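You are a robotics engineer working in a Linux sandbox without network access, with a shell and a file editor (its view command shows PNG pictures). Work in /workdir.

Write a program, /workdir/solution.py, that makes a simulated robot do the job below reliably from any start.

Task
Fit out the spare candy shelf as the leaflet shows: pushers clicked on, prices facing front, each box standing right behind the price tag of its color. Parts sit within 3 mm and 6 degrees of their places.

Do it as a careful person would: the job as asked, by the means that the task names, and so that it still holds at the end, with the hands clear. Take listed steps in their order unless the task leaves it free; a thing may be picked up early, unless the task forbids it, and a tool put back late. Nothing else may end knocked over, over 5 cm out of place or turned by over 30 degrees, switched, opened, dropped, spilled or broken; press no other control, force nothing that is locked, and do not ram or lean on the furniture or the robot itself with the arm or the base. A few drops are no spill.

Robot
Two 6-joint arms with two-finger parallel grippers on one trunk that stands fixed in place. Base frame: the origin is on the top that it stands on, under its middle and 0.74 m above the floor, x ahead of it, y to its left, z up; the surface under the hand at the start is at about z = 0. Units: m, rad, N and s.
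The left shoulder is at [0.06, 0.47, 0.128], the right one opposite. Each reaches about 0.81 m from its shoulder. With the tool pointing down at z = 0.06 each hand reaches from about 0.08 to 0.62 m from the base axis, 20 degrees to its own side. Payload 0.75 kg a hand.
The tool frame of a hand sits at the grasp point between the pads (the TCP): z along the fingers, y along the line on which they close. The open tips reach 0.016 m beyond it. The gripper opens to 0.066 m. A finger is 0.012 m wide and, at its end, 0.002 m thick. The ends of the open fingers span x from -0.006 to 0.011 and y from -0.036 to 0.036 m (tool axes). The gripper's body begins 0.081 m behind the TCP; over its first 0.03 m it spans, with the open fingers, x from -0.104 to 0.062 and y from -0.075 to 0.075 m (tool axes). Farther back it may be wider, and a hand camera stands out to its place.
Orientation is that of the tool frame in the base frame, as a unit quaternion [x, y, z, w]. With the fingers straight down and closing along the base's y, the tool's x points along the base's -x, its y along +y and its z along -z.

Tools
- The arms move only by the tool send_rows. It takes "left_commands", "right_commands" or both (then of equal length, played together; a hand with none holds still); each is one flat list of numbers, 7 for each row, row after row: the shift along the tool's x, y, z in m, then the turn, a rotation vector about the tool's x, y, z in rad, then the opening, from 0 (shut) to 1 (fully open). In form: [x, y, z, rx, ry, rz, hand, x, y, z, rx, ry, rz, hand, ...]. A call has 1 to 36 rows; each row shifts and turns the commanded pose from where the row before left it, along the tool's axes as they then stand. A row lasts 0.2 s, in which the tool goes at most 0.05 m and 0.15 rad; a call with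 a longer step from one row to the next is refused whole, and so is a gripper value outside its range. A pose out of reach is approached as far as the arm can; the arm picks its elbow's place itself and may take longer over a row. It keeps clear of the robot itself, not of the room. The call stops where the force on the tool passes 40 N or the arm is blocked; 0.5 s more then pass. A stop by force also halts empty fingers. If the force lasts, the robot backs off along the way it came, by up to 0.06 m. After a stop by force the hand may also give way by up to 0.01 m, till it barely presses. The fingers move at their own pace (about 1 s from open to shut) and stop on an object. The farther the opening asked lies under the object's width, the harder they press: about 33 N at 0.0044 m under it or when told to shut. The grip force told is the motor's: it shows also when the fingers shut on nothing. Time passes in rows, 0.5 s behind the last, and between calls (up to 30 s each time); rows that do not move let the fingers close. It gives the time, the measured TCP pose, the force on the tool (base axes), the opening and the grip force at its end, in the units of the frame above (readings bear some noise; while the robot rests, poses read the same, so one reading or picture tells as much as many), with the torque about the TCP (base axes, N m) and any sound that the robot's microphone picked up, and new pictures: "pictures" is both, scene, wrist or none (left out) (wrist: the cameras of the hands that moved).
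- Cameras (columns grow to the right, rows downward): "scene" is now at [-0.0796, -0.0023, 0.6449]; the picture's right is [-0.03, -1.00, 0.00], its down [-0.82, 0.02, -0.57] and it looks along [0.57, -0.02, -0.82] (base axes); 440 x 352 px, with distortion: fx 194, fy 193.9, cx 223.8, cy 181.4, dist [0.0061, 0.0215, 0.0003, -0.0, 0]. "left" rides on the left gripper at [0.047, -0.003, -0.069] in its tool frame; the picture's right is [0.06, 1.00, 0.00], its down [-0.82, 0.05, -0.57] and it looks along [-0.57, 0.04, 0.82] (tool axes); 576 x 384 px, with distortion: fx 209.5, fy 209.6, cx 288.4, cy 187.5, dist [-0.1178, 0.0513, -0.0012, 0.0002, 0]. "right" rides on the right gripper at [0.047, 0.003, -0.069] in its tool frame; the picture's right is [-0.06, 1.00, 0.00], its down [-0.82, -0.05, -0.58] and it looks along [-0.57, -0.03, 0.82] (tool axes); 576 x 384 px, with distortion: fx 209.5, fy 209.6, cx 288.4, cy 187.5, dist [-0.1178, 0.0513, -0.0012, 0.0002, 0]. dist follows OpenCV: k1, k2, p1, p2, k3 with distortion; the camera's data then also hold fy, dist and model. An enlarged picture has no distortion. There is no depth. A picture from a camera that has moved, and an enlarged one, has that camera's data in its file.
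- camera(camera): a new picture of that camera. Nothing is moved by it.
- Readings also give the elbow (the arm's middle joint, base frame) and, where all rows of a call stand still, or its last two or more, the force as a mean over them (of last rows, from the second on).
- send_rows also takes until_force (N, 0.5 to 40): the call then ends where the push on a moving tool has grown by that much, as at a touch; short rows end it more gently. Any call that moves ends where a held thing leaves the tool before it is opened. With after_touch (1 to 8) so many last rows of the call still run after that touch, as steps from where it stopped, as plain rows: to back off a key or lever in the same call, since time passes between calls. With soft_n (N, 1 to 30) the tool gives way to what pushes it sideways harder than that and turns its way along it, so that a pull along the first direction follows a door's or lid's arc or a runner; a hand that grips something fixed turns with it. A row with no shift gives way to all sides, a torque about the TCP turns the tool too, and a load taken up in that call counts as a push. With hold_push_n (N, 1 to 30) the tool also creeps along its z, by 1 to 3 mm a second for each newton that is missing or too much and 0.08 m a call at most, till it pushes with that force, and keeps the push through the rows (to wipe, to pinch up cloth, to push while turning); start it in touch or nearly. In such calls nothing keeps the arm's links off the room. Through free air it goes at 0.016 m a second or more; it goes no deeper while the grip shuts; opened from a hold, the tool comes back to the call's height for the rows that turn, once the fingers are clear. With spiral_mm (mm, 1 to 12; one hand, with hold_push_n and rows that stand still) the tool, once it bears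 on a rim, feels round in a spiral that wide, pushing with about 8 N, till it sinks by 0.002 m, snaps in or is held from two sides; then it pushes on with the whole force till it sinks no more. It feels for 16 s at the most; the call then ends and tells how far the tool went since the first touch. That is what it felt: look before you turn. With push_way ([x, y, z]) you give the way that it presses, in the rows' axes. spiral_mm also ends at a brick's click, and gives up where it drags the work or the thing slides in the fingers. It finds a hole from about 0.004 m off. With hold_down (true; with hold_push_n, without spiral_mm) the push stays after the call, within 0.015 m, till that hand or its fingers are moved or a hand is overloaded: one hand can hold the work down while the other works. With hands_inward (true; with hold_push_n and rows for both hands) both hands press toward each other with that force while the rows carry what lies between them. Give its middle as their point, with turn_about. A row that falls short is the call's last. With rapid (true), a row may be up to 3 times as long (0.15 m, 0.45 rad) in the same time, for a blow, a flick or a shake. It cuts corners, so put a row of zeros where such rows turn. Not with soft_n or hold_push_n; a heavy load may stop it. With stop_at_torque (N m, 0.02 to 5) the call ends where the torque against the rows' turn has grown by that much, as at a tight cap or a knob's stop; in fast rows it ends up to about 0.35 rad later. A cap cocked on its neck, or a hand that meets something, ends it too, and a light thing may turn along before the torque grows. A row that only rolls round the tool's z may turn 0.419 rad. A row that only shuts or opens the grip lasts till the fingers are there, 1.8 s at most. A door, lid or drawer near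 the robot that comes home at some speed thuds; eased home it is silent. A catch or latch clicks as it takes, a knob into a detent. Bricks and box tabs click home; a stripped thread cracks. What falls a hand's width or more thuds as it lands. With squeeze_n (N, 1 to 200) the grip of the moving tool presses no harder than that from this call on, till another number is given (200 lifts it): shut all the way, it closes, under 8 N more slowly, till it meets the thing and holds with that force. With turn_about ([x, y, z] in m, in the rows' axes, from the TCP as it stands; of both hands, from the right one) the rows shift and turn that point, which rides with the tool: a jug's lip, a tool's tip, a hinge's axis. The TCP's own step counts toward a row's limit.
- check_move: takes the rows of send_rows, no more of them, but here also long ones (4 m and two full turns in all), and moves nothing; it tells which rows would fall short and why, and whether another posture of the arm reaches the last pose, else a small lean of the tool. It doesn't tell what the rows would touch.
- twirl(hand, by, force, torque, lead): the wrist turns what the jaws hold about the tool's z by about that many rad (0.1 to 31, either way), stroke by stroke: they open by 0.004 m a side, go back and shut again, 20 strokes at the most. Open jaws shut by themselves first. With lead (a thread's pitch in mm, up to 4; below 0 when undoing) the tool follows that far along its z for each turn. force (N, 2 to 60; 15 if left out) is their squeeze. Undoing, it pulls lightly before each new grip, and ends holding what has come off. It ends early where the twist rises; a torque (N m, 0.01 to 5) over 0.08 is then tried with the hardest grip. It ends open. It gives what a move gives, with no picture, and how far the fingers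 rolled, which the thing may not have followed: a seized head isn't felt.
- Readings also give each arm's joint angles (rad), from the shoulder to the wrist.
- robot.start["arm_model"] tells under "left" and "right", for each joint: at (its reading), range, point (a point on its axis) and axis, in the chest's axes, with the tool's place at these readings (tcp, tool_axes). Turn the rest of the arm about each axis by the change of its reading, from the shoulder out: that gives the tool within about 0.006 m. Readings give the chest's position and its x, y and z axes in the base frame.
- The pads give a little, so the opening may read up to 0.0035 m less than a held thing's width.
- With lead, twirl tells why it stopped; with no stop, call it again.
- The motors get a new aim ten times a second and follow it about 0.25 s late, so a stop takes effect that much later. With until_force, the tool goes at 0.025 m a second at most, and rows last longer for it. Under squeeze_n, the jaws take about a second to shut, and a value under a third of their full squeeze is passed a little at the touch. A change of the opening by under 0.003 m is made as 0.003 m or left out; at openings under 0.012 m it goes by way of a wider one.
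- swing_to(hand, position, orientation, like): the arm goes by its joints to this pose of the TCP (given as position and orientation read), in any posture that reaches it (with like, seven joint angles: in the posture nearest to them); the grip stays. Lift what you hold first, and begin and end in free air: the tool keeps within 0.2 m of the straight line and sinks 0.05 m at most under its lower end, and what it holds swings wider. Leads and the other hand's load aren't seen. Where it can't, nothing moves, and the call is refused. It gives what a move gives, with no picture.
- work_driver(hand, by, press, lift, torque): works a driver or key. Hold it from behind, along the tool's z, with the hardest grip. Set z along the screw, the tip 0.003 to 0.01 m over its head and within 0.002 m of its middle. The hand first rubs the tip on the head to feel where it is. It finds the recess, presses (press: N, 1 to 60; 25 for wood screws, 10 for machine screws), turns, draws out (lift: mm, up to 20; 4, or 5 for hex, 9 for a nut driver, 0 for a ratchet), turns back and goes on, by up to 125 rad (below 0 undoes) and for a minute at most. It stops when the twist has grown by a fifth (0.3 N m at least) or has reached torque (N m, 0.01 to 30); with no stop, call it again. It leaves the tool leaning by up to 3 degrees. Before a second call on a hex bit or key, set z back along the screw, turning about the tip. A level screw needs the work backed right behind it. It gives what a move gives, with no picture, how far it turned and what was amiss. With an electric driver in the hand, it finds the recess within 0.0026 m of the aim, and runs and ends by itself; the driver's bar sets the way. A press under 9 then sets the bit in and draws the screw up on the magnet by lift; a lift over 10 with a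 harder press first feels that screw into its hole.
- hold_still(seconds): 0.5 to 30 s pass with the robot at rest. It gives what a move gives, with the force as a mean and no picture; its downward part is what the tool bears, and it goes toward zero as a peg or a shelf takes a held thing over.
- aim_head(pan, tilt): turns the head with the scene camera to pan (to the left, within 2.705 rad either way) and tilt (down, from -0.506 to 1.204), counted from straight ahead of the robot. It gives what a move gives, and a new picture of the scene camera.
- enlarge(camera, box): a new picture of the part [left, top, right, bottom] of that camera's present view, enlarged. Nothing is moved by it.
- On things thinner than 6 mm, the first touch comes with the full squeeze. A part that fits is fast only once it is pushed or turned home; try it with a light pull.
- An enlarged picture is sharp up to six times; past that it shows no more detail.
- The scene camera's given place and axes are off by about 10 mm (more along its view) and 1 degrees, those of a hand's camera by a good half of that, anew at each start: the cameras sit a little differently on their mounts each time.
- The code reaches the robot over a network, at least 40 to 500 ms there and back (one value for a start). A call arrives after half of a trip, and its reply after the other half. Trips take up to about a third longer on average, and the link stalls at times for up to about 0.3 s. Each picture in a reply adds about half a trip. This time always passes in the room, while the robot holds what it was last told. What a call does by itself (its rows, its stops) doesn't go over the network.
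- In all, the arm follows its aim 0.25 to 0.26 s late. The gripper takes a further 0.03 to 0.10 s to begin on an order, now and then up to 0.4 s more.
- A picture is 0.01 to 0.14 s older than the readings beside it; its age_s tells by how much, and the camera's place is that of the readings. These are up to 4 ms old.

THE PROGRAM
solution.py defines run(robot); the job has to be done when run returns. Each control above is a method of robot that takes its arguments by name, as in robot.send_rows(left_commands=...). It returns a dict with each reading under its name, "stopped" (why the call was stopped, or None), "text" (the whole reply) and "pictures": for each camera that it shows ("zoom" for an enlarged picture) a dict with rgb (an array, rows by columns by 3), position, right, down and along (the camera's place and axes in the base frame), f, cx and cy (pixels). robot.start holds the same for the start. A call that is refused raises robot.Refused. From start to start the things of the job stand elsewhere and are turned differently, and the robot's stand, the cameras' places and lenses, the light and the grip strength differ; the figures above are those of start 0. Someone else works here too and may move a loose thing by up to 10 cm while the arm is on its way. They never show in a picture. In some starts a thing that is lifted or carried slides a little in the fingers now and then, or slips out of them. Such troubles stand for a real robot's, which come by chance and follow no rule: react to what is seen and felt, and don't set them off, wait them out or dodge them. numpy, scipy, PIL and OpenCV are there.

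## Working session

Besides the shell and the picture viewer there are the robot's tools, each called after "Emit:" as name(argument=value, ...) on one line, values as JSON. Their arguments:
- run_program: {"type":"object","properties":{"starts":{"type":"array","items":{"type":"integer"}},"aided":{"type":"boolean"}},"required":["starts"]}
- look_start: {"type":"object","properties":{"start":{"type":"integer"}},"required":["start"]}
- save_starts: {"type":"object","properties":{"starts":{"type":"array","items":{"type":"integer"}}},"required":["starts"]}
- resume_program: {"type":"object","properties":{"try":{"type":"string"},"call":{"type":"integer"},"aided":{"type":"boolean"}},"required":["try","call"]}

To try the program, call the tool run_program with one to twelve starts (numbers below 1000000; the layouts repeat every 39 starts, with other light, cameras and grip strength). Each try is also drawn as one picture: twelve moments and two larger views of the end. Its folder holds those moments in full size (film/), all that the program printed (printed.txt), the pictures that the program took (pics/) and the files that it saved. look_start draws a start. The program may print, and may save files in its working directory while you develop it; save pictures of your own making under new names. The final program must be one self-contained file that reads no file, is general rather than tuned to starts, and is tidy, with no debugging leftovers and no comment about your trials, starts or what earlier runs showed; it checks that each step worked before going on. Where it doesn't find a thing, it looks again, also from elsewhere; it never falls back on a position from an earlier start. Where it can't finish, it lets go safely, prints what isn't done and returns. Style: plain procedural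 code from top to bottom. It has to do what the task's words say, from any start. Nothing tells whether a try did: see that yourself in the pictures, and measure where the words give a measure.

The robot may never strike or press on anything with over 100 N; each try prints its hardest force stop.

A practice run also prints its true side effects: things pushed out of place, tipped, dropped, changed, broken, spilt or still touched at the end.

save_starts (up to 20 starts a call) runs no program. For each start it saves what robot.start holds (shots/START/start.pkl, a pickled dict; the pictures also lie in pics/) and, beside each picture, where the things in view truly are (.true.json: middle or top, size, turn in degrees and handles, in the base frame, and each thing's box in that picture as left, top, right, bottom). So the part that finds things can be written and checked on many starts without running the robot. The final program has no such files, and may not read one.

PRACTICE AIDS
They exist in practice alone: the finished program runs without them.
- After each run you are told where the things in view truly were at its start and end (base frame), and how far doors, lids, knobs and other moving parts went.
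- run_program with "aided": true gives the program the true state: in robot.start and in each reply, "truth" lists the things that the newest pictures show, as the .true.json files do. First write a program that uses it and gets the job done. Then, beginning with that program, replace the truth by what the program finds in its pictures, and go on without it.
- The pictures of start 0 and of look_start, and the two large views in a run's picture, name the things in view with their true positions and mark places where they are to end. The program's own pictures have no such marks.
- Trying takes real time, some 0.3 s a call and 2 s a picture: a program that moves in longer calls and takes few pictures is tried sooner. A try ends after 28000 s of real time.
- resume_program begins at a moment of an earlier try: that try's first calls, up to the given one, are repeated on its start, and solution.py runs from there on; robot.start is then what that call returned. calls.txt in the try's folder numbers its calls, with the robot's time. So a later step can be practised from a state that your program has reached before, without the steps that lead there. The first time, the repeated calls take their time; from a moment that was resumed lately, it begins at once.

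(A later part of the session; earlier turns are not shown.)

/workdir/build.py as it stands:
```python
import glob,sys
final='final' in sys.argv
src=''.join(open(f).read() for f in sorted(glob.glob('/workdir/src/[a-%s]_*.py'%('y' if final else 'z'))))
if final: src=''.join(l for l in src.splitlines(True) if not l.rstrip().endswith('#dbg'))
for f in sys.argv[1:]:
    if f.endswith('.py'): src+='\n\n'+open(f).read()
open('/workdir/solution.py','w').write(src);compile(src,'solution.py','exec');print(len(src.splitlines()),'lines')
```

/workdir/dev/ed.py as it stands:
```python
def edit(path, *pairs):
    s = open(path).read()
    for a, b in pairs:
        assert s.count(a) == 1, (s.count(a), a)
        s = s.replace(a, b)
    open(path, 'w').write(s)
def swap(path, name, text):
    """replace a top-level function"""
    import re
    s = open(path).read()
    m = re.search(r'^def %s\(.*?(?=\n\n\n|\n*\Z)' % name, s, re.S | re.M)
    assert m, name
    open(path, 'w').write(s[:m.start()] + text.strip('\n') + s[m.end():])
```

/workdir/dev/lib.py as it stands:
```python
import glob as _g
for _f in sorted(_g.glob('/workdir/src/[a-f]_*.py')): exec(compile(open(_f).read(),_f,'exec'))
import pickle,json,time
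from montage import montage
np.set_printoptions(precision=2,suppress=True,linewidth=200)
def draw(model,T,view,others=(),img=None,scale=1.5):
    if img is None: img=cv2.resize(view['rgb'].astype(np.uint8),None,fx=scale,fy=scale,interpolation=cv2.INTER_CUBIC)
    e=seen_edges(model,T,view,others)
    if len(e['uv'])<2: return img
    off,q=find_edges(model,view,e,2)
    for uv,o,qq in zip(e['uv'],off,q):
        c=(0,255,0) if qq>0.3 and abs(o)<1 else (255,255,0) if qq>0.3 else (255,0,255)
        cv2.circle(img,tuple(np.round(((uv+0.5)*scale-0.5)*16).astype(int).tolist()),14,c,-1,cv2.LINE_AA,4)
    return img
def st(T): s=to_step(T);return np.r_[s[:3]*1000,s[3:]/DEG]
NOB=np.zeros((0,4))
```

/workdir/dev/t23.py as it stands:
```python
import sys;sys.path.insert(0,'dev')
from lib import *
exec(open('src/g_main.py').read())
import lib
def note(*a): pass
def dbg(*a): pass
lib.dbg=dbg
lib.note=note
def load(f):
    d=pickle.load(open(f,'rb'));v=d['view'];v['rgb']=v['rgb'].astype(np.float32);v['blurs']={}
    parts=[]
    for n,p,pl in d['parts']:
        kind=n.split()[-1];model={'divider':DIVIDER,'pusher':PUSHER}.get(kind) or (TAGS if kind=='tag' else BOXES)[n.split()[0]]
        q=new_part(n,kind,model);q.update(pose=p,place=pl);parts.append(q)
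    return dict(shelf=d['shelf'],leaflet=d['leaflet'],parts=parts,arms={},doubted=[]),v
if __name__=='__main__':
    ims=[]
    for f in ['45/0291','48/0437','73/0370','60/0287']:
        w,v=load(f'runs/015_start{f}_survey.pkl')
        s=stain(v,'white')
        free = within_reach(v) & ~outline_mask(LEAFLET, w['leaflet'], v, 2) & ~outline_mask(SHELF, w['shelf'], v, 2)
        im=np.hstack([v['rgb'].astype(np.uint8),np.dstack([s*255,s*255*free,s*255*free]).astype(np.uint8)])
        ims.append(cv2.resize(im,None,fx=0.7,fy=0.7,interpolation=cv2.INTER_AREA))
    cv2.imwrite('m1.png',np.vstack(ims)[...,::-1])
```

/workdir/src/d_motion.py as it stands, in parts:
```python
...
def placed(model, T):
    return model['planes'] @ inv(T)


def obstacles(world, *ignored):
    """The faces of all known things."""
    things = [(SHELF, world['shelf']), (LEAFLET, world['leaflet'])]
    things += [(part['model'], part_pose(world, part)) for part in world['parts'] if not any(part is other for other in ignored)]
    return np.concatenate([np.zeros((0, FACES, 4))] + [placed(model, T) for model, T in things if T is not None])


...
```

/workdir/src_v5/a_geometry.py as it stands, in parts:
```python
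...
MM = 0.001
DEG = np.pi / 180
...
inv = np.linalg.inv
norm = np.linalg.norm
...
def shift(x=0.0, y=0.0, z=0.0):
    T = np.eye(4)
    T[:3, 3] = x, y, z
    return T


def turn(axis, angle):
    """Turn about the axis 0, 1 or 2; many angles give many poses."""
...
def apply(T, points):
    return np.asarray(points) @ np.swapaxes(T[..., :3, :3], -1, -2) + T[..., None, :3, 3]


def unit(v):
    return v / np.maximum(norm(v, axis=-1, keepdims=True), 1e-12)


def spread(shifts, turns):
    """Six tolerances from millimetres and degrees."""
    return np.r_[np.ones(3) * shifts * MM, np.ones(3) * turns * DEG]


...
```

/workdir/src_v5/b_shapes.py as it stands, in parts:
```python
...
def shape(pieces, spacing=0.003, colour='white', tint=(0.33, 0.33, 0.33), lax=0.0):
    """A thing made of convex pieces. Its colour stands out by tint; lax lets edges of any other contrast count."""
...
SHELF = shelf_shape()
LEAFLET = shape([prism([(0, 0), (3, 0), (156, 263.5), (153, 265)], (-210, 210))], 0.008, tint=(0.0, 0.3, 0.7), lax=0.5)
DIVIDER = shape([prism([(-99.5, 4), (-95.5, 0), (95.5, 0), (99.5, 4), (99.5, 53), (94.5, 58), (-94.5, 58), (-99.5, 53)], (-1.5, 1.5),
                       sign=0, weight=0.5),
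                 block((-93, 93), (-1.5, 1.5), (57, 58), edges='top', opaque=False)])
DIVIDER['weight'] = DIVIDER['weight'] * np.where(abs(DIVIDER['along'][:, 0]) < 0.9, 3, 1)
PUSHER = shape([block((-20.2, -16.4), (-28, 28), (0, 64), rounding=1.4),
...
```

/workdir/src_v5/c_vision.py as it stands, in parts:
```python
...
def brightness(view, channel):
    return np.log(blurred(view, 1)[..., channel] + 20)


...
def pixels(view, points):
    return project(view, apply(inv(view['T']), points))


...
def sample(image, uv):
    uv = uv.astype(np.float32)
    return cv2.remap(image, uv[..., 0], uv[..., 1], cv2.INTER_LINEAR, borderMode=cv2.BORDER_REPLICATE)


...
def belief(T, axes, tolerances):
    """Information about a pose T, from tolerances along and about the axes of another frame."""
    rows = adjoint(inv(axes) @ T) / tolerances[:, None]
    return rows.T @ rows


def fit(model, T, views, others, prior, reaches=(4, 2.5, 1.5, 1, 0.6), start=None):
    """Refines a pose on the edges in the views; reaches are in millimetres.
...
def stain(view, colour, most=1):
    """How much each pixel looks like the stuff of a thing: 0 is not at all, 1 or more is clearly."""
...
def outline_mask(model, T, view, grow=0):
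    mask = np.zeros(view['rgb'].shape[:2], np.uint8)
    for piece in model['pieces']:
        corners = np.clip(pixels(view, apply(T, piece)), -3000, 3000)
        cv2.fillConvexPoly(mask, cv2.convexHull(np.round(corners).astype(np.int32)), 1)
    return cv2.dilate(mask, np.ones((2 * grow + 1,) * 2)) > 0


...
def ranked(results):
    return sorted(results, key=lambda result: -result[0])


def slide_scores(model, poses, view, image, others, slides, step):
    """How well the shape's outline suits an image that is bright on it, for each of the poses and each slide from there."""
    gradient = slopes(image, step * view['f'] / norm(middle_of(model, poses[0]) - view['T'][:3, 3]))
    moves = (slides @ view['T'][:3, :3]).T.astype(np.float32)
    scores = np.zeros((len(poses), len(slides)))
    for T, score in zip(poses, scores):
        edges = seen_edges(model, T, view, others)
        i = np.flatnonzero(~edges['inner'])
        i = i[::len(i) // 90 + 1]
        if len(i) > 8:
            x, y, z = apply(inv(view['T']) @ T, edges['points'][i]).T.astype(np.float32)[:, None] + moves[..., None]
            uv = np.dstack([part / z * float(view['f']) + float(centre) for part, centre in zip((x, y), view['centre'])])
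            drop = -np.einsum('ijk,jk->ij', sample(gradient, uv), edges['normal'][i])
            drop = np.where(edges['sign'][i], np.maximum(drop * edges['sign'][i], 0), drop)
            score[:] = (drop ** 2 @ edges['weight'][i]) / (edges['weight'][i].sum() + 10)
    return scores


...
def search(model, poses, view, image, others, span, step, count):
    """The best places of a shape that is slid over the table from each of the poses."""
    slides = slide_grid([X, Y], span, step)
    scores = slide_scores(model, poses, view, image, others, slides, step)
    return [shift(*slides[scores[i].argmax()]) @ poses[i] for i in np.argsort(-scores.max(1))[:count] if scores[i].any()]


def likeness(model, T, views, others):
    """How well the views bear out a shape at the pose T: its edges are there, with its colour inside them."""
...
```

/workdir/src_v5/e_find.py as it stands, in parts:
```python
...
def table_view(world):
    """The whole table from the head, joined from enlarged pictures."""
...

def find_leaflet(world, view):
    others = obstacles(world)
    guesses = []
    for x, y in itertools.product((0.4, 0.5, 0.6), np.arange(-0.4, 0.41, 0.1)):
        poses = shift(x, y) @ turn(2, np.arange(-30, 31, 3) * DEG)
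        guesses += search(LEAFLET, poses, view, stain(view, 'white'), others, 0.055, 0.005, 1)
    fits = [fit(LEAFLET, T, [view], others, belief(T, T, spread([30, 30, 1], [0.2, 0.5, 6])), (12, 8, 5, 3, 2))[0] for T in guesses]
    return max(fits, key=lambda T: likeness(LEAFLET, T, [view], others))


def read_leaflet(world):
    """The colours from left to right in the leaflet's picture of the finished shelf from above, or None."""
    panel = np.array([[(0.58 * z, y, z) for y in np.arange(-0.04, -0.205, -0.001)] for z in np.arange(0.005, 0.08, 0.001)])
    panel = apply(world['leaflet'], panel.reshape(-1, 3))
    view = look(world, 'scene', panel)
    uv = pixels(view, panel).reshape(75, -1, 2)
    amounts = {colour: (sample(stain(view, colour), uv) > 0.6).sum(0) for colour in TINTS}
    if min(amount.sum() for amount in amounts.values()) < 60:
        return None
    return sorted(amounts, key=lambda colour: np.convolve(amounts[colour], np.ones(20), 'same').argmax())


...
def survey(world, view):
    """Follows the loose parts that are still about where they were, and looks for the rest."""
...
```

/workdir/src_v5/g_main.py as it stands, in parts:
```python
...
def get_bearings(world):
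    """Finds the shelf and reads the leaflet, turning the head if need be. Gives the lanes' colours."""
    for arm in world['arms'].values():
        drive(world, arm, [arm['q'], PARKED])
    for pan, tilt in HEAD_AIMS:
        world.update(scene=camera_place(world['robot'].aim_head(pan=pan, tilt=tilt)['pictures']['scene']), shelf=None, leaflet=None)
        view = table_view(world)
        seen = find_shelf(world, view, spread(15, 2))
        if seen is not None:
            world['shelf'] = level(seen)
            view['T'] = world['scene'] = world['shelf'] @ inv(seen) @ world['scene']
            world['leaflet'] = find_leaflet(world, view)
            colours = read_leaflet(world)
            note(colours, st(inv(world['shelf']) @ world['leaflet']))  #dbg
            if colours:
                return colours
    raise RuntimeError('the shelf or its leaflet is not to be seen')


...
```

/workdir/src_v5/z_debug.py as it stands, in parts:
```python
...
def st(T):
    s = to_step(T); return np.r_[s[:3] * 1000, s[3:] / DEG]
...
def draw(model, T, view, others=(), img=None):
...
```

View /workdir/runs/022_start129/peek_scene.png

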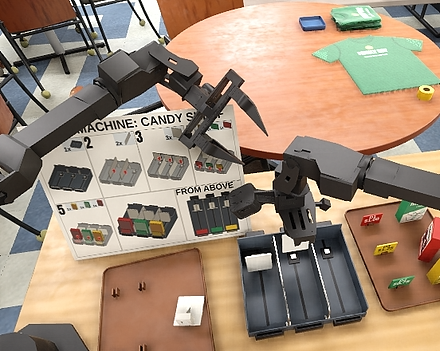

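View /tmp/sv.png

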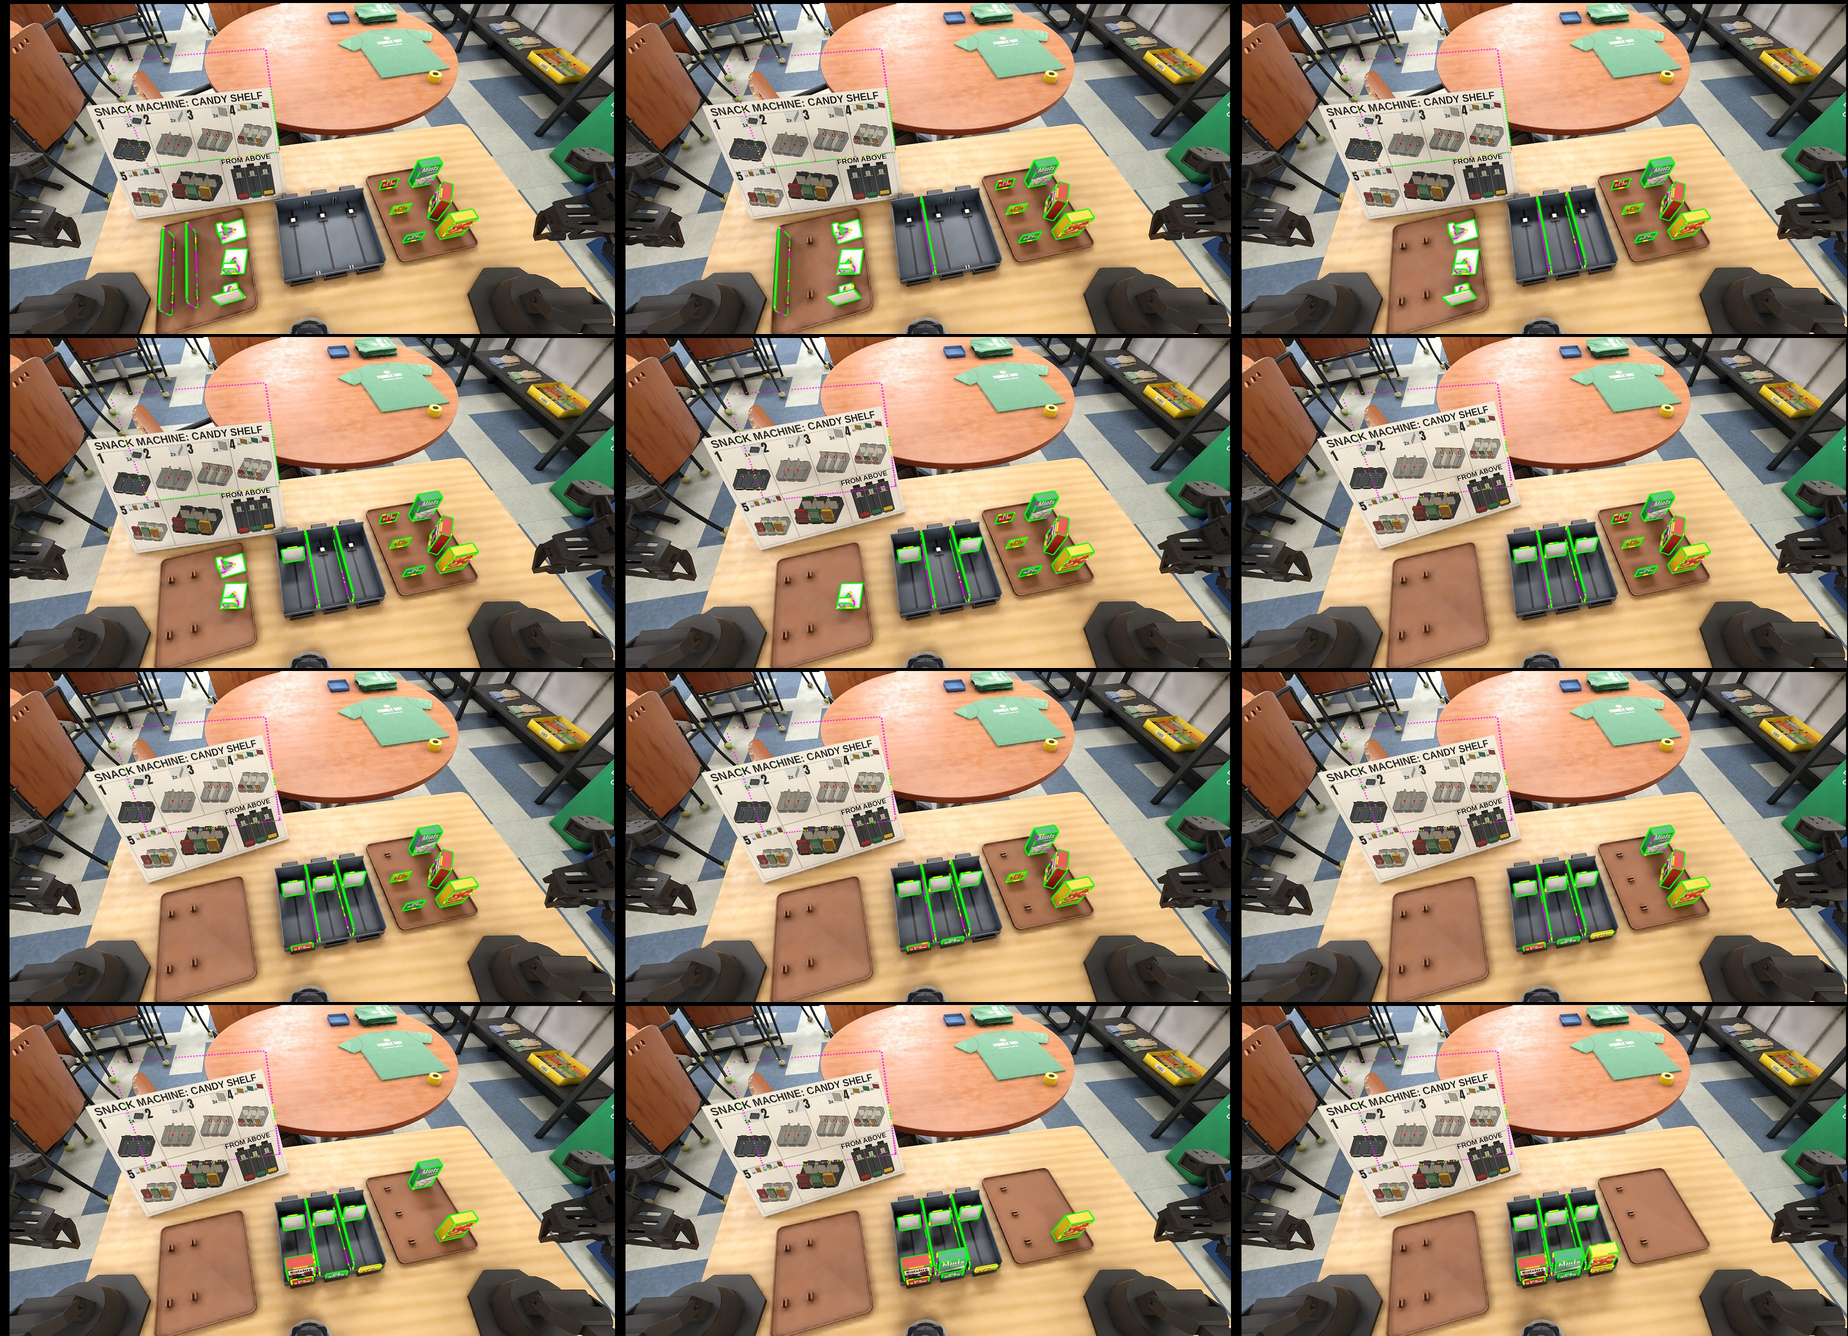

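```bash
cd /workdir && for f in runs/01[5-9]_*/log.txt runs/02[01]_*/log.txt; do echo "$(dirname $f | cut -c6-) $(head -1 $f | cut -c1-90)"; done | awk '{printf "%s | ", $0; if (NR%2==0) print ""}' | sed "s/'red', 'green', 'yellow'/rgy/g; s/  */ /g"; echo; cat dev/t24.py; ls shots | wc -l
```

```text
015_start31 [rgy] [141.5 299.9 -0.1 0. -0. 0. ] | 015_start44 [rgy] [140.9 299.5 -0.3 -0.1 0.1 0. ] | 
015_start45 [rgy] [141.1 299.4 -0. 0.1 0. 0.2] | 015_start48 [rgy] [149. 307.6 -4.2 -0.1 0.1 -0.1] | 
015_start50 [rgy] [140.9 299.9 0. 0. -0.1 -0. ] | 015_start51 [rgy] [146.1 290.7 0.1 -0. -0.1 0.1] | 
015_start60 [rgy] [140.3 299. 0.3 0. -0. 0.1] | 015_start67 [rgy] [140.5 299.5 -0. -0. 0. 0. ] | 
015_start71 [rgy] [141.1 299.6 -0.2 -0. 0.1 0.2] | 015_start73 [rgy] [144.4 291.4 -1.7 -0.2 0.4 -0.3] | 
016_start21 [rgy] [146.8 301.6 0.7 0.2 -0.3 0.2] | 016_start50 [rgy] [145.6 301.2 0.8 0.2 -0.2 0.3] | 
016_start7 [rgy] [147.7 303.5 -0.8 0. 0.1 0. ] | 017_start10 [rgy] [146.7 302.4 -0. 0. -0. 0. ] | 
017_start15 [rgy] [145.5 301. 0.9 0.2 -0.4 0.2] | 017_start16 [rgy] [147.8 303.4 -3.2 0.1 0.3 0.3] | 
017_start18 [rgy] [141.4 299.7 -0.3 0. 0. 0.1] | 017_start19 [rgy] [146. 301. 0.7 0.2 -0.2 0.3] | 
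017_start2 [rgy] [145.8 300.9 0.7 0.2 -0.3 0.4] | 017_start20 [rgy] [144.7 298.4 -0.3 0.1 0.3 1.2] | 
017_start22 [rgy] [146.9 301.6 0.6 0.1 -0.2 0.2] | 017_start23 [rgy] [145.7 300.5 1. 0.2 -0.3 0.2] | 
017_start26 [rgy] [137.8 292.4 -0.2 0. -0. -0.1] | 017_start27 [rgy] [145.7 300.6 1.2 0.3 -0.3 0.3] | 
017_start3 [rgy] [145. 299.2 -1.1 0.2 0.3 1.2] | 018_start18 [rgy] [141.5 299.7 -0.3 0. 0. 0.1] | 
018_start2 [rgy] [145.7 300.9 0.7 0.2 -0.3 0.4] | 018_start20 [rgy] [144.7 298.4 -0.3 0.1 0.3 1.2] | 
018_start21 [rgy] [146.8 301.6 0.7 0.2 -0.3 0.2] | 018_start22 [rgy] [146.8 301.3 0.7 0.1 -0.2 0.3] | 
018_start29 [rgy] [145.8 300.1 1. 0.2 -0.4 0.2] | 018_start3 [rgy] [145.9 300.5 -1.4 0.1 0.4 1. ] | 
018_start30 [rgy] [147.2 303.1 -0.1 0. -0.1 -0.1] | 018_start33 [rgy] [146. 301. 0.8 0.3 -0.2 0.3] | 
018_start36 [rgy] [141. 299.9 -0.1 -0.1 0.1 -0. ] | 018_start37 [rgy] [146.2 302.2 -0.1 0.1 -0.1 0. ] | 
018_start38 [rgy] [146.6 302.1 0.4 0.1 -0.1 0.1] | 019_start10 [rgy] [146.7 302.4 -0. 0. -0. 0. ] | 
019_start15 [rgy] [145.5 301. 0.9 0.2 -0.4 0.2] | 019_start16 [rgy] [148.1 304. -1.9 0. 0.1 -0. ] | 
019_start19 [rgy] [146. 301. 0.7 0.2 -0.3 0.3] | 019_start2 [rgy] [145.8 300.9 0.7 0.2 -0.3 0.4] | 
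019_start23 [rgy] [145.7 300.4 1. 0.2 -0.3 0.3] | 019_start26 [rgy] [137.8 292.5 -0.2 0. -0. -0.2] | 
019_start37 [rgy] [146.2 302.3 -0.1 0.1 -0. 0. ] | 020_start19 [rgy] [146. 301. 0.7 0.2 -0.3 0.2] | 
020_start29 [rgy] [145.8 300.2 0.9 0.2 -0.4 0.2] | 020_start30 [rgy] [147.2 303.1 -0.1 0. -0.1 -0.1] | 
020_start33 [rgy] [145.9 301. 0.8 0.3 -0.2 0.3] | 020_start36 [rgy] [141. 299.9 -0.1 -0.1 0.1 -0.1] | 
020_start38 [rgy] [146.6 302.1 0.4 0.1 -0.1 0.1] | 021_start117 [rgy] [141.2 299.6 -0.3 -0. 0.1 0.1] | 
021_start118 [rgy] [145.9 301.4 0.9 0.2 -0.2 0.2] | 021_start121 [rgy] [150.5 305.9 -4.5 -0. 0.2 0.1] | 
021_start122 [rgy] [146.8 302.4 0. -0. -0.1 -0. ] | 021_start123 [rgy] [141. 299.3 0.1 0.1 -0.1 0.2] | 
021_start124 [rgy] [147. 302.3 0.3 0.1 -0. 0.2] | 021_start125 [rgy] [145.8 300.4 -1.3 0.1 0.4 1. ] | 
021_start126 [rgy] [145.7 300.7 -1.8 0.2 -0.1 0.9] | 021_start127 [rgy] [146.3 302. 0.1 0. -0.1 0.1] | 
021_start128 [rgy] [145.5 299.6 -1.1 0.1 0.3 1.2] | 021_start129 [rgy] [336.8 302. -0.1 -0.1 0.1 -1. ] | 
021_start130 [rgy] [145.8 300.3 1.2 0.2 -0.4 0.2] | 
from t23 import *
import glob
ims=[]
for d in sorted(glob.glob('runs/01[3-9]_*')+glob.glob('runs/02*'))[int(sys.argv[1])::2]:
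    fs=sorted(glob.glob(d+'/*_survey.pkl'))
    if not fs: continue
    w,v=load(fs[0]);old=[p['pose'] for p in w['parts']]
    for p in w['parts']:p['pose']=None
    t0=time.time();survey(w,v);o=[];img=None
    for p in w['parts']:
        if p['pose'] is None:o.append('NONE');continue
        o.append('%.2f'%likeness(p['model'],p['pose'],[v],obstacles(w,p)))
        img=draw(p['model'],p['pose'],v,obstacles(w,p),img,1)
    print(d[5:],*o,'%.0fs'%(time.time()-t0),flush=True)
    c=pixels(v,w['shelf'][None,:3,3])[0].astype(int)
    ims.append(np.pad(img,((200,200),(200,200),(0,0)))[c[1]+50:c[1]+350,c[0]-240:c[0]+660])
montage(ims,f'm{1+int(sys.argv[1])}.png',2,0.9)
39
```

```bash
cd /workdir && python3 build.py && cat dev/t23.py | head -40; nproc; cat > dev/t50.py <<'E'
from t23 import *
import glob
def paper(T,v,others):
    m=outline_mask(LEAFLET,T,v)
    return stain(v,'white')[m].mean() if m.any() else 0
def cands(world, view):
    others = obstacles(world)
    guesses = []
    for x, y in itertools.product(np.arange(0.2, 0.71, 0.1), np.arange(-0.4, 0.41, 0.1)):
        poses = shift(x, y) @ turn(2, np.arange(-30, 31, 3) * DEG)
        guesses += search(LEAFLET, poses, view, stain(view, 'white'), others, 0.055, 0.005, 1)
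    fits = [fit(LEAFLET, T, [view], others, belief(T, T, spread([30, 30, 1], [0.2, 0.5, 6])), (12, 8, 5, 3, 2))[0] for T in guesses]
    return [(likeness(LEAFLET, T, [view], others),paper(T,view,others),T) for T in fits]
seen=set()
ds=[]
for d in sorted(glob.glob('runs/01[3-9]_*')+glob.glob('runs/02*'))[::-1]:
    s=d.split('start')[1]
    if s in seen or not glob.glob(d+'/*_survey.pkl'): continue
    seen.add(s);ds.append(d)
for d in ds[int(sys.argv[1])::2]:
    fs=sorted(glob.glob(d+'/*_survey.pkl'))
    w,v=load(fs[0])
    for p in w['parts']:p['pose']=None
    w['leaflet']=None
    t0=time.time();c=cands(w,v)
    ok=[norm((inv(w['shelf'])@T)[:2,3]-[.144,.3])<.016 for _,_,T in c]
    good=max([(a,b) for (a,b,T),o in zip(c,ok) if o],default=(0,0))
    bad=max([(a,b) for (a,b,T),o in zip(c,ok) if not o])
    bad2=max([(a,b,st(inv(w['shelf'])@T)[[0,1,5]]) for (a,b,T),o in zip(c,ok) if not o],key=lambda x:x[0]+x[1])
    print(d[5:],'good %.2f %.2f'%good,'bad %.2f %.2f'%bad,'bad2 %.2f %.2f %s'%bad2,'%.0fs'%(time.time()-t0),flush=True)
E
(python3 dev/t50.py 0 > /tmp/a0.txt 2>&1 & python3 dev/t50.py 1 > /tmp/a1.txt 2>&1; wait); cat /tmp/a0.txt /tmp/a1.txt
```

```text
1921 lines
import sys;sys.path.insert(0,'dev')
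from lib import *
exec(open('src/g_main.py').read())
import lib
def note(*a): pass
def dbg(*a): pass
lib.dbg=dbg
lib.note=note
def load(f):
    d=pickle.load(open(f,'rb'));v=d['view'];v['rgb']=v['rgb'].astype(np.float32);v['blurs']={}
    parts=[]
    for n,p,pl in d['parts']:
        kind=n.split()[-1];model={'divider':DIVIDER,'pusher':PUSHER}.get(kind) or (TAGS if kind=='tag' else BOXES)[n.split()[0]]
        q=new_part(n,kind,model);q.update(pose=p,place=pl);parts.append(q)
    return dict(shelf=d['shelf'],leaflet=d['leaflet'],parts=parts,arms={},doubted=[]),v
if __name__=='__main__':
    ims=[]
    for f in ['45/0291','48/0437','73/0370','60/0287']:
        w,v=load(f'runs/015_start{f}_survey.pkl')
        s=stain(v,'white')
        free = within_reach(v) & ~outline_mask(LEAFLET, w['leaflet'], v, 2) & ~outline_mask(SHELF, w['shelf'], v, 2)
        im=np.hstack([v['rgb'].astype(np.uint8),np.dstack([s*255,s*255*free,s*255*free]).astype(np.uint8)])
        ims.append(cv2.resize(im,None,fx=0.7,fy=0.7,interpolation=cv2.INTER_AREA))
    cv2.imwrite('m1.png',np.vstack(ims)[...,::-1])
2
021_start130 good 0.66 0.64 bad 0.63 0.59 bad2 0.63 0.59 [359.84 394.78   0.17] 5s
021_start128 good 0.49 0.65 bad 0.30 0.46 bad2 0.28 0.54 [357.16 341.64  -0.05] 4s
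021_start126 good 0.59 0.64 bad 0.43 0.60 bad2 0.43 0.60 [149.04 275.47   0.1 ] 4s
021_start124 good 0.44 0.63 bad 0.27 0.50 bad2 0.24 0.59 [ 385.15 -155.36    8.2 ] 4s
021_start122 good 0.63 0.67 bad 0.38 0.63 bad2 0.38 0.63 [146.81 190.44   0.05] 4s
021_start118 good 0.45 0.67 bad 0.33 0.71 bad2 0.32 0.73 [ 216.4  -232.75    5.57] 5s
020_start38 good 0.60 0.66 bad 0.40 0.63 bad2 0.40 0.63 [147.06 266.28   0.03] 5s
020_start33 good 0.65 0.63 bad 0.53 0.58 bad2 0.53 0.58 [349.82 438.27   0.3 ] 5s
020_start29 good 0.57 0.69 bad 0.38 0.67 bad2 0.38 0.67 [146.64 330.51   0.03] 5s
019_start37 good 0.50 0.69 bad 0.26 0.62 bad2 0.26 0.62 [146.46 381.71  -0.04] 4s
019_start23 good 0.67 0.68 bad 0.34 0.59 bad2 0.33 0.61 [146.73 194.17   0.04] 5s
019_start16 good 0.54 0.70 bad 0.40 0.52 bad2 0.31 0.65 [330.82 384.53   1.67] 5s
019_start10 good 0.47 0.67 bad 0.59 0.70 bad2 0.59 0.70 [379.43 415.58   0.34] 5s
016_start50 good 0.72 0.75 bad 0.38 0.61 bad2 0.38 0.61 [357.42 342.28  -0.22] 4s
015_start73 good 0.59 0.71 bad 0.43 0.64 bad2 0.43 0.64 [147.48 252.78  -0.5 ] 4s
015_start60 good 0.52 0.63 bad 0.34 0.55 bad2 0.34 0.55 [363.4  334.52  -1.16] 4s
015_start48 good 0.59 0.68 bad 0.43 0.61 bad2 0.43 0.61 [147.86 368.13   0.33] 5s
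015_start44 good 0.76 0.74 bad 0.59 0.65 bad2 0.59 0.65 [360.8  403.11   0.11] 5s
014_start5 good 0.58 0.66 bad 0.34 0.61 bad2 0.34 0.61 [147.2  439.57  -0.3 ] 4s
014_start0 good 0.57 0.69 bad 0.29 0.60 bad2 0.28 0.62 [370.74 403.75   1.86] 4s
021_start129 good 0.63 0.66 bad 0.37 0.64 bad2 0.37 0.64 [146.14 357.33   0.02] 5s
021_start127 good 0.50 0.68 bad 0.28 0.62 bad2 0.28 0.62 [146.32 401.03   0.03] 4s
021_start125 good 0.48 0.66 bad 0.33 0.48 bad2 0.29 0.65 [261.06 384.    -0.58] 4s
021_start123 good 0.58 0.66 bad 0.43 0.60 bad2 0.43 0.60 [149.21 353.76   0.01] 4s
021_start121 good 0.71 0.67 bad 0.64 0.71 bad2 0.64 0.71 [372.61 414.45   0.11] 4s
021_start117 good 0.56 0.67 bad 0.27 0.59 bad2 0.22 0.67 [259.6  354.77   0.1 ] 4s
020_start36 good 0.57 0.66 bad 0.51 0.60 bad2 0.51 0.60 [369.86 402.1    0.16] 4s
020_start30 good 0.40 0.64 bad 0.25 0.60 bad2 0.25 0.60 [120.84 293.    -1.14] 4s
020_start19 good 0.68 0.69 bad 0.34 0.64 bad2 0.34 0.64 [146.49 373.51   0.08] 4s
019_start26 good 0.56 0.66 bad 0.27 0.62 bad2 0.27 0.62 [143.89 344.39  -0.22] 4s
019_start2 good 0.67 0.69 bad 0.36 0.57 bad2 0.31 0.65 [311.33 420.01  -1.3 ] 4s
019_start15 good 0.68 0.72 bad 0.32 0.59 bad2 0.23 0.69 [254.57 364.38   0.31] 5s
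016_start7 good 0.51 0.70 bad 0.35 0.72 bad2 0.35 0.72 [312.05 389.3   -0.5 ] 5s
016_start21 good 0.66 0.63 bad 0.41 0.48 bad2 0.41 0.48 [147.4  198.75   0.08] 5s
015_start71 good 0.63 0.68 bad 0.56 0.69 bad2 0.56 0.69 [365.24 400.52   0.23] 5s
015_start51 good 0.71 0.66 bad 0.46 0.62 bad2 0.46 0.62 [338.47 396.99   0.2 ] 5s
015_start45 good 0.57 0.66 bad 0.50 0.64 bad2 0.50 0.64 [148.39 281.22  -0.15] 4s
015_start31 good 0.61 0.71 bad 0.52 0.66 bad2 0.52 0.66 [149.21 349.77   0.05] 5s
014_start13 good 0.66 0.65 bad 0.47 0.49 bad2 0.44 0.67 [354.66 393.74   0.18] 4s
```

```bash
cd /workdir && cat > dev/t51.py <<'E'
from t23 import *
import glob
ims=[]
for d in ['019_start10','021_start130','021_start121','020_start30']:
    w,v=load(sorted(glob.glob(f'runs/{d}/*_survey.pkl'))[0])
    T=w['leaflet']
    P=np.array([[(0.577*z,y,z) for y in np.arange(0.23,-0.23,-0.001)] for z in np.arange(0.285,-0.02,-0.00087)])
    r=sample(v['rgb'],pixels(v,apply(T,P.reshape(-1,3))).reshape(*P.shape[:2],2)).astype(np.uint8)
    img=draw(LEAFLET,T,v,(),None,1)
    img=draw(LEAFLET,w['shelf']@shift(.372,.41),v,(),img,1)
    img=cv2.resize(img,None,fx=len(r)/len(img),fy=len(r)/len(img),interpolation=cv2.INTER_AREA)
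    ims.append(np.hstack([r,img]))
cv2.imwrite('m1.png',np.vstack(ims)[...,::-1])
E
python3 dev/t51.py
```

```text
(no output)
```

View /workdir/m1.png

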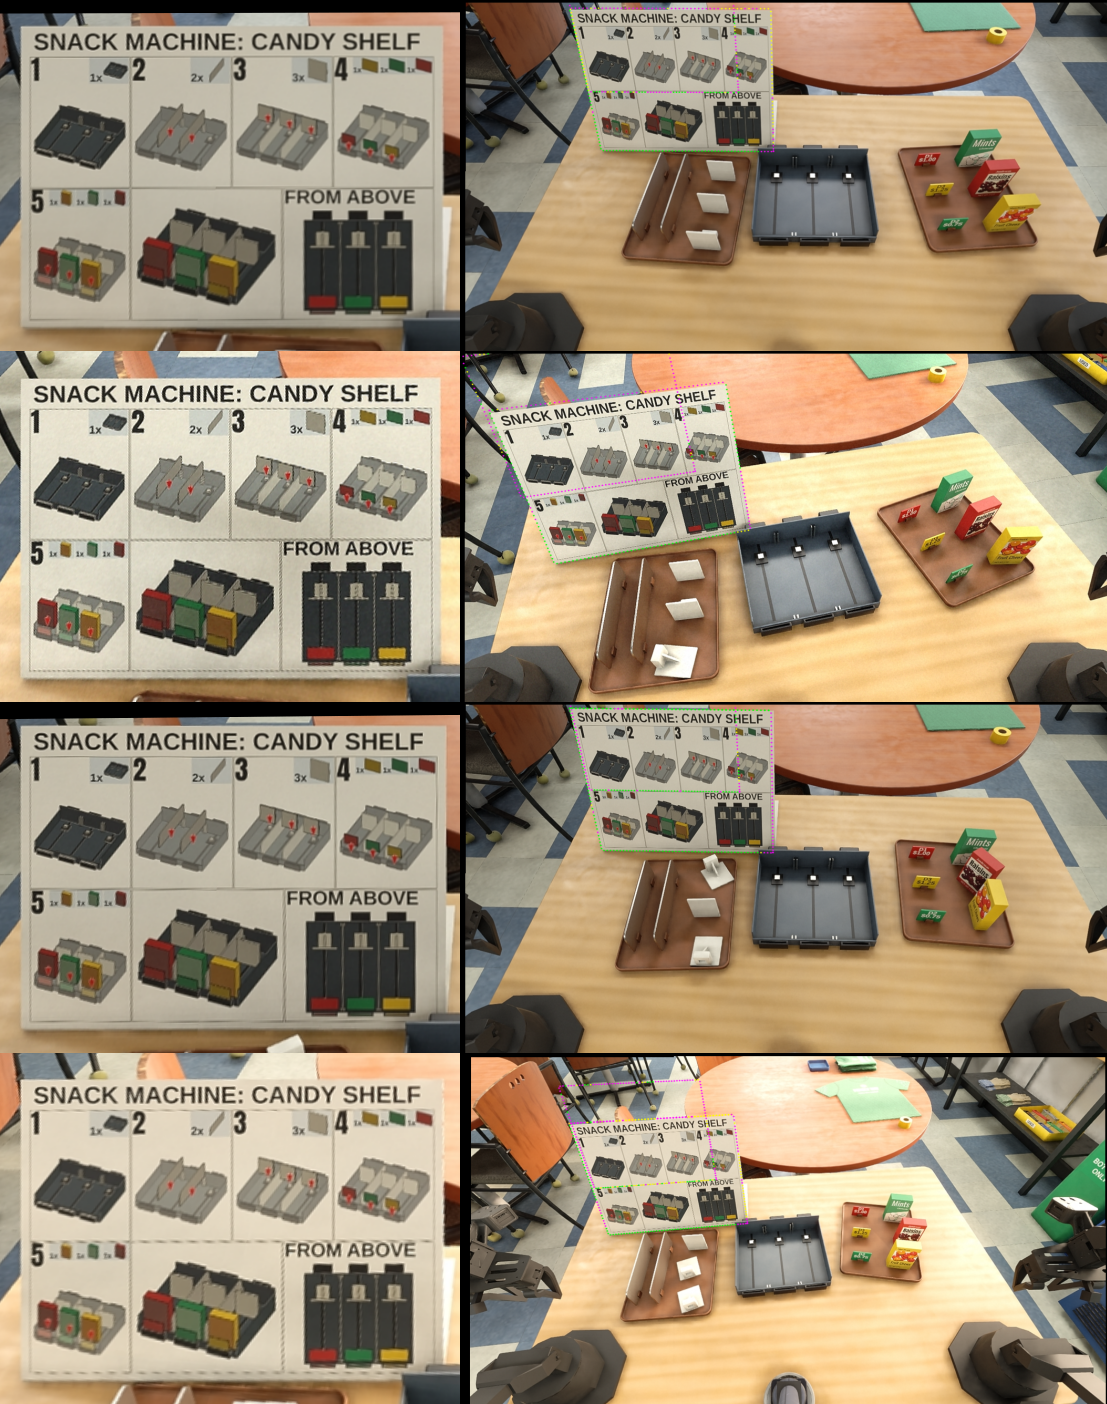

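```bash
cd /workdir && python3 - <<'E'
exec(open('dev/ed.py').read())
swap('src/e_find.py','find_leaflet','''def leaflet_match(view, T):
    """How well a view, from -1 to 1, shows the leaflet's pictures where they belong if it stands at the pose T."""
    y, z = np.meshgrid(np.arange(-205, 206, 5), np.arange(5, 261, 5))
    ink = sum(darkness * (abs(y - across) < width / 2) * (abs(z - up) < height / 2)
              for across, up, width, height, darkness in LEAFLET_PICTURES)
    face = cv2.GaussianBlur(sample(brightness(view, 1), pixels(view, apply(T, np.dstack([LEAFLET_LEAN * z, y, z]) * MM))), (0, 0), 1.5)
    return float(unit((ink.mean() - ink).ravel()) @ unit((face - face.mean()).ravel()))


def find_leaflet(world, view):
    """The leaflet's pose as the head sees it, or None."""
    others = obstacles(world)
    guesses = []
    for x, y in itertools.product(np.arange(0.2, 0.71, 0.1), np.arange(-0.4, 0.41, 0.1)):
        poses = shift(x, y) @ turn(2, np.arange(-30, 31, 3) * DEG)
        for image in (stain(view, 'white'), 3 * brightness(view, 2)):
            guesses += search(LEAFLET, poses, view, image, others, 0.055, 0.005, 1)
    fits = [fit(LEAFLET, T, [view], others, belief(T, T, spread([30, 30, 1], [0.2, 0.5, 6])), (12, 8, 5, 3, 2))[0] for T in guesses]
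    match, T = ranked([(0, None)] + [(leaflet_match(view, T), T) for T in fits])[0]
    note('leaflet %.2f' % match)  #dbg
    return T if match > 0.55 else None
''')
edit('src/e_find.py',("(0.58 * z, y, z)","(LEAFLET_LEAN * z, y, z)"))
edit('src/b_shapes.py',("""lax=0.5)
DIVIDER =""","""lax=0.5)
LEAFLET_LEAN = 0.58
LEAFLET_PICTURES = [(152, 164, 88, 48, 2), (50, 164, 88, 48, 1), (-50, 164, 88, 48, 1), (-149, 164, 88, 48, 1),
                    (152, 56, 88, 48, 1), (25, 62, 130, 70, 2), (-128, 57, 110, 84, 2)]
DIVIDER ="""))
edit('src/g_main.py',("""            colours = read_leaflet(world)
            note(colours, st(inv(world['shelf']) @ world['leaflet']))  #dbg
            if colours:
""","""            colours = world['leaflet'] is not None and read_leaflet(world)
            if colours:
                note(colours, st(inv(world['shelf']) @ world['leaflet']))  #dbg
"""))
edit('src/c_vision.py',("part / z * float","part / np.maximum(z, 1e-3) * float"))
E
cat > dev/t52.py <<'E'
from t23 import *
import glob
seen=set();ds=[]
for d in sorted(glob.glob('runs/01[3-9]_*')+glob.glob('runs/02*'))[::-1]:
    s=d.split('start')[1]
    if s in seen or not glob.glob(d+'/*_survey.pkl'): continue
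    seen.add(s);ds.append(d)
LM=lib.leaflet_match;C=[]
def lm(v,T):
    m=LM(v,T);C.append((m,T));return m
lib.leaflet_match=lm
for d in ds[int(sys.argv[1])::2]:
    w,v=load(sorted(glob.glob(d+'/*_survey.pkl'))[0])
    for p in w['parts']:p['pose']=None
    w['leaflet']=None;C.clear()
    t0=time.time();T=find_leaflet(w,v)
    off=[norm((inv(w['shelf'])@T)[:2,3]-[.144,.3]) for _,T in C]
    print(d[5:],None if T is None else st(inv(w['shelf'])@T)[[0,1,2,5]].round(1),'best %.2f'%max(m for m,_ in C),'n good',sum(o<.016 for o in off),'bad %.2f'%max(m for (m,_),o in zip(C,off) if o>.025),'%.0fs'%(time.time()-t0),flush=True)
E
python3 build.py; head -20 dev/lib.py | cut -c1-160; (python3 dev/t52.py 0 > /tmp/a0.txt 2>&1 & python3 dev/t52.py 1 > /tmp/a1.txt 2>&1; wait); cat /tmp/a0.txt /tmp/a1.txt
```

```text
1937 lines
import glob as _g
for _f in sorted(_g.glob('/workdir/src/[a-f]_*.py')): exec(compile(open(_f).read(),_f,'exec'))
import pickle,json,time
from montage import montage
np.set_printoptions(precision=2,suppress=True,linewidth=200)
def draw(model,T,view,others=(),img=None,scale=1.5):
    if img is None: img=cv2.resize(view['rgb'].astype(np.uint8),None,fx=scale,fy=scale,interpolation=cv2.INTER_CUBIC)
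    e=seen_edges(model,T,view,others)
    if len(e['uv'])<2: return img
    off,q=find_edges(model,view,e,2)
    for uv,o,qq in zip(e['uv'],off,q):
        c=(0,255,0) if qq>0.3 and abs(o)<1 else (255,255,0) if qq>0.3 else (255,0,255)
        cv2.circle(img,tuple(np.round(((uv+0.5)*scale-0.5)*16).astype(int).tolist()),14,c,-1,cv2.LINE_AA,4)
    return img
def st(T): s=to_step(T);return np.r_[s[:3]*1000,s[3:]/DEG]
NOB=np.zeros((0,4))
021_start130 [145.8 300.3   1.2   0.3] best 0.82 n good 2 bad 0.43 9s
021_start128 [145.5 299.5  -1.1   1.2] best 0.82 n good 3 bad 0.34 8s
021_start126 [145.5 300.7  -1.7   0.9] best 0.82 n good 4 bad 0.48 8s
021_start124 [146.9 302.2   0.4   0.1] best 0.83 n good 4 bad 0.50 8s
021_start122 [146.7 302.5   0.   -0. ] best 0.83 n good 8 bad 0.48 8s
021_start118 [145.9 301.4   0.9   0.2] best 0.82 n good 4 bad 0.37 9s
020_start38 [146.7 302.3   0.4   0.1] best 0.81 n good 3 bad 0.51 8s
020_start33 [145.9 301.1   0.8   0.3] best 0.82 n good 6 bad 0.37 9s
020_start29 [145.9 300.1   1.    0.2] best 0.82 n good 6 bad 0.55 9s
019_start37 [145.2 299.7  -1.1   1. ] best 0.80 n good 8 bad 0.35 9s
019_start23 [145.7 300.4   1.    0.3] best 0.82 n good 5 bad 0.41 9s
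019_start16 [146.8 302.6  -0.1  -0. ] best 0.81 n good 8 bad 0.42 9s
019_start10 [146.7 302.5  -0.    0. ] best 0.82 n good 4 bad 0.36 9s
016_start50 [145.6 301.3   0.8   0.3] best 0.82 n good 4 bad 0.50 9s
015_start73 [141.4 299.8  -0.2   0.1] best 0.82 n good 4 bad 0.42 9s
015_start60 [146.5 301.6   0.5   0.3] best 0.82 n good 6 bad 0.49 8s
015_start48 [145.4 300.8  -1.9   0.9] best 0.81 n good 4 bad 0.47 9s
015_start44 [145.2 300.4   1.1   0.1] best 0.81 n good 4 bad 0.52 8s
014_start5 [146.5 302.7   0.1  -0.1] best 0.81 n good 8 bad 0.36 8s
014_start0 [140.2 299.3   0.2   0.1] best 0.81 n good 4 bad 0.52 8s
021_start129 [145.5 300.2   1.    0.2] best 0.84 n good 3 bad 0.53 8s
021_start127 [146.3 301.9   0.1   0.1] best 0.81 n good 6 bad 0.37 8s
021_start125 [145.7 300.5  -1.3   1. ] best 0.80 n good 4 bad 0.45 9s
021_start123 [141.1 299.1   0.1   0.2] best 0.82 n good 4 bad 0.46 8s
021_start121 [146.3 301.8   0.6   0.1] best 0.82 n good 5 bad 0.33 8s
021_start117 [148.  304.9  -2.9  -0.3] best 0.81 n good 3 bad 0.32 9s
020_start36 [141.  299.8  -0.1  -0.1] best 0.79 n good 4 bad 0.48 9s
020_start30 [147.2 303.1  -0.1  -0.1] best 0.83 n good 4 bad 0.39 9s
020_start19 [146.  301.    0.7   0.2] best 0.82 n good 6 bad 0.36 9s
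019_start26 [137.5 292.5  -0.1  -0.2] best 0.80 n good 4 bad 0.46 9s
019_start2 [145.6 300.9   0.8   0.4] best 0.82 n good 2 bad 0.50 9s
019_start15 [145.6 301.    0.9   0.2] best 0.82 n good 8 bad 0.45 8s
016_start7 [147.7 303.4  -0.8   0. ] best 0.81 n good 4 bad 0.53 9s
016_start21 [146.7 301.6   0.7   0.2] best 0.82 n good 8 bad 0.43 9s
015_start71 [145.5 300.3   1.2   0.3] best 0.82 n good 2 bad 0.41 9s
015_start51 [145.3 300.2   1.1   0.2] best 0.83 n good 4 bad 0.54 8s
015_start45 [141.5 299.5  -0.2   0.2] best 0.82 n good 4 bad 0.47 8s
015_start31 [141.6 300.   -0.1   0.1] best 0.81 n good 2 bad 0.41 8s
014_start13 [146.2 300.3   0.9   0.2] best 0.82 n good 2 bad 0.44 8s
```

```bash
cd /workdir && python3 - <<'E'
exec(open('dev/ed.py').read())
edit('src/e_find.py',('''    """The leaflet's pose as the head sees it, or None."""
    others = obstacles(world)
    guesses = []
''','''    """Looks where the leaflet stands, unless the head's view still shows it where it was."""
    if world['leaflet'] is not None and leaflet_match(view, world['leaflet']) > 0.7:
        return
    others, guesses = placed(SHELF, world['shelf']), []
'''),("""    return T if match > 0.55 else None
""","""    if match > 0.62:
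        world['leaflet'] = T
"""))
edit('src/g_main.py',("world['leaflet'] = find_leaflet(world, view)","find_leaflet(world, view)"),("""    view = table_view(world)
    survey(world, view)
""","""    view = table_view(world)
    find_leaflet(world, view)
    survey(world, view)
"""))
E
python3 build.py; python3 dev/sum.py 021 900
```

```text
1940 lines
117 | d:l36 | d:l16 (g146 0.82 7mm 1d) | p:l25 | p:l4 | p:l117r27 | rpt:r165 | gpt:r135 x10 | ypt:r133 | rb:r78 | gb:r44 | yb:r45
118 | d:l34 | d:l36 | p:l27 | p:l4 | pi: <<187 no way was found to take the pusher to its place [548.2, 320]>> | p:l117r27 | rpt:r136 x4 x3 x3 | gpt:r165 | ypt:r133 | rb:r49 | gb:r47 ASTRAY green box | yb:r45 | gb:l44
121 | d:l36 (g78 0.53 7mm 1d) | d:l16 (g151 0.63 5mm 0d) | p:l25 | p:l117r29 | p:l117r27 | rpt:r165 | gpt:r135 | ypt:r135 | rb:r83 | gb:r44 | yb:r44
122 MISSING green box SEEK green box [ 443.5 -354.1   49.2] | d:l34 (g90 0.60 7mm 1d) | d:l16 x20 | p:l24 | p:l4 | p:r31 | rpt:r165 | gpt:r133 | gpt:r0 | ypt:r135 | rb:r44 | gb:r45 | yb:r44 x0
123 | d:l34 | d:l36 | p:l27 (g227 0.63 8mm 1d) | p:l25 | p:l117r29 | rpt:r284l349r291 | gpt:r165 | ypt:r165 | rb:r41 x-1 | gb:r47 x0 | yb:r45
124 MISSING green box SEEK green box [ 441.1 -428.2   49.1] | d:l36 (g87 0.63 9mm 1d) x18 | d:l16 (g173 0.59 10mm 1d) x17 | p:l25 | p:l23 | p:r13 x4 | rpt:r135 | gpt:r133 | ypt:r133 | rb:r47 | gb:r44 | yb:r45
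125 | d:l34 (g79 0.57 8mm 1d) | d:l32 | p:l27 | p:l117r29 (g257 0.68 1mm 4d) | p:l116r27 | rpt:r285l349r291 | gpt:r165 | ypt:r165 | rb:r49 | gb:r47 | yb:r45
126 | d:l34 (g78 0.64 5mm 1d) | d:l34 (g144 0.52 9mm 1d) | p:l27 | p:l27 | p:l117r27 | rpt:r285l349r291 x9 x9 x9 x10 x10 x10 | gpt:r165 | ypt:r165 x10 | rb:r49 | gb:r47 | yb:r45 x-0
127 | d:l36 (g83 0.65 4mm 1d) | d:l19 (g159 0.66 5mm 1d) | p:l25 | p:l23 | p:r51 | rpt:r134 x10 | gpt:r165 | ypt:r133 | rb:r47 | gb:r44 (g653 0.45 6mm 1d) | yb:r45
128 | d:l34 (g82 0.66 4mm 1d) | d:l34 (g149 0.64 8mm 0d) | p:l117r49 | p:l117r29 | p:l116r27 | rpt:r167 | gpt:r165 | ypt:r165 | rb:r49 | gb:r45 | yb:r45
129 | d:l34 (g83 0.63 6mm 1d) | d:l50r19 (g146 0.49 14mm 4d) (g164 0.71 10mm 3d) | p:l26 | p:l117r27 <<164 the left arm stopped: stopped in row 25 (left hand): the force>> | p:r0 | p:l117r27 | rpt:r195 x9 x9 x10 x9 | gpt:r165 | ypt:r135 | rb:r44 | gb:r44 | yb:r45
130 | d:l34 (g83 0.56 5mm 1d) | d:l16 (g146 0.81 8mm 1d) | p:l26 | p:l24 | p:l117r26 | rpt:r165 | gpt:r135 | gpt:r0 | ypt:r134 | rb:r42 | gb:r44 | yb:r45 x1
```

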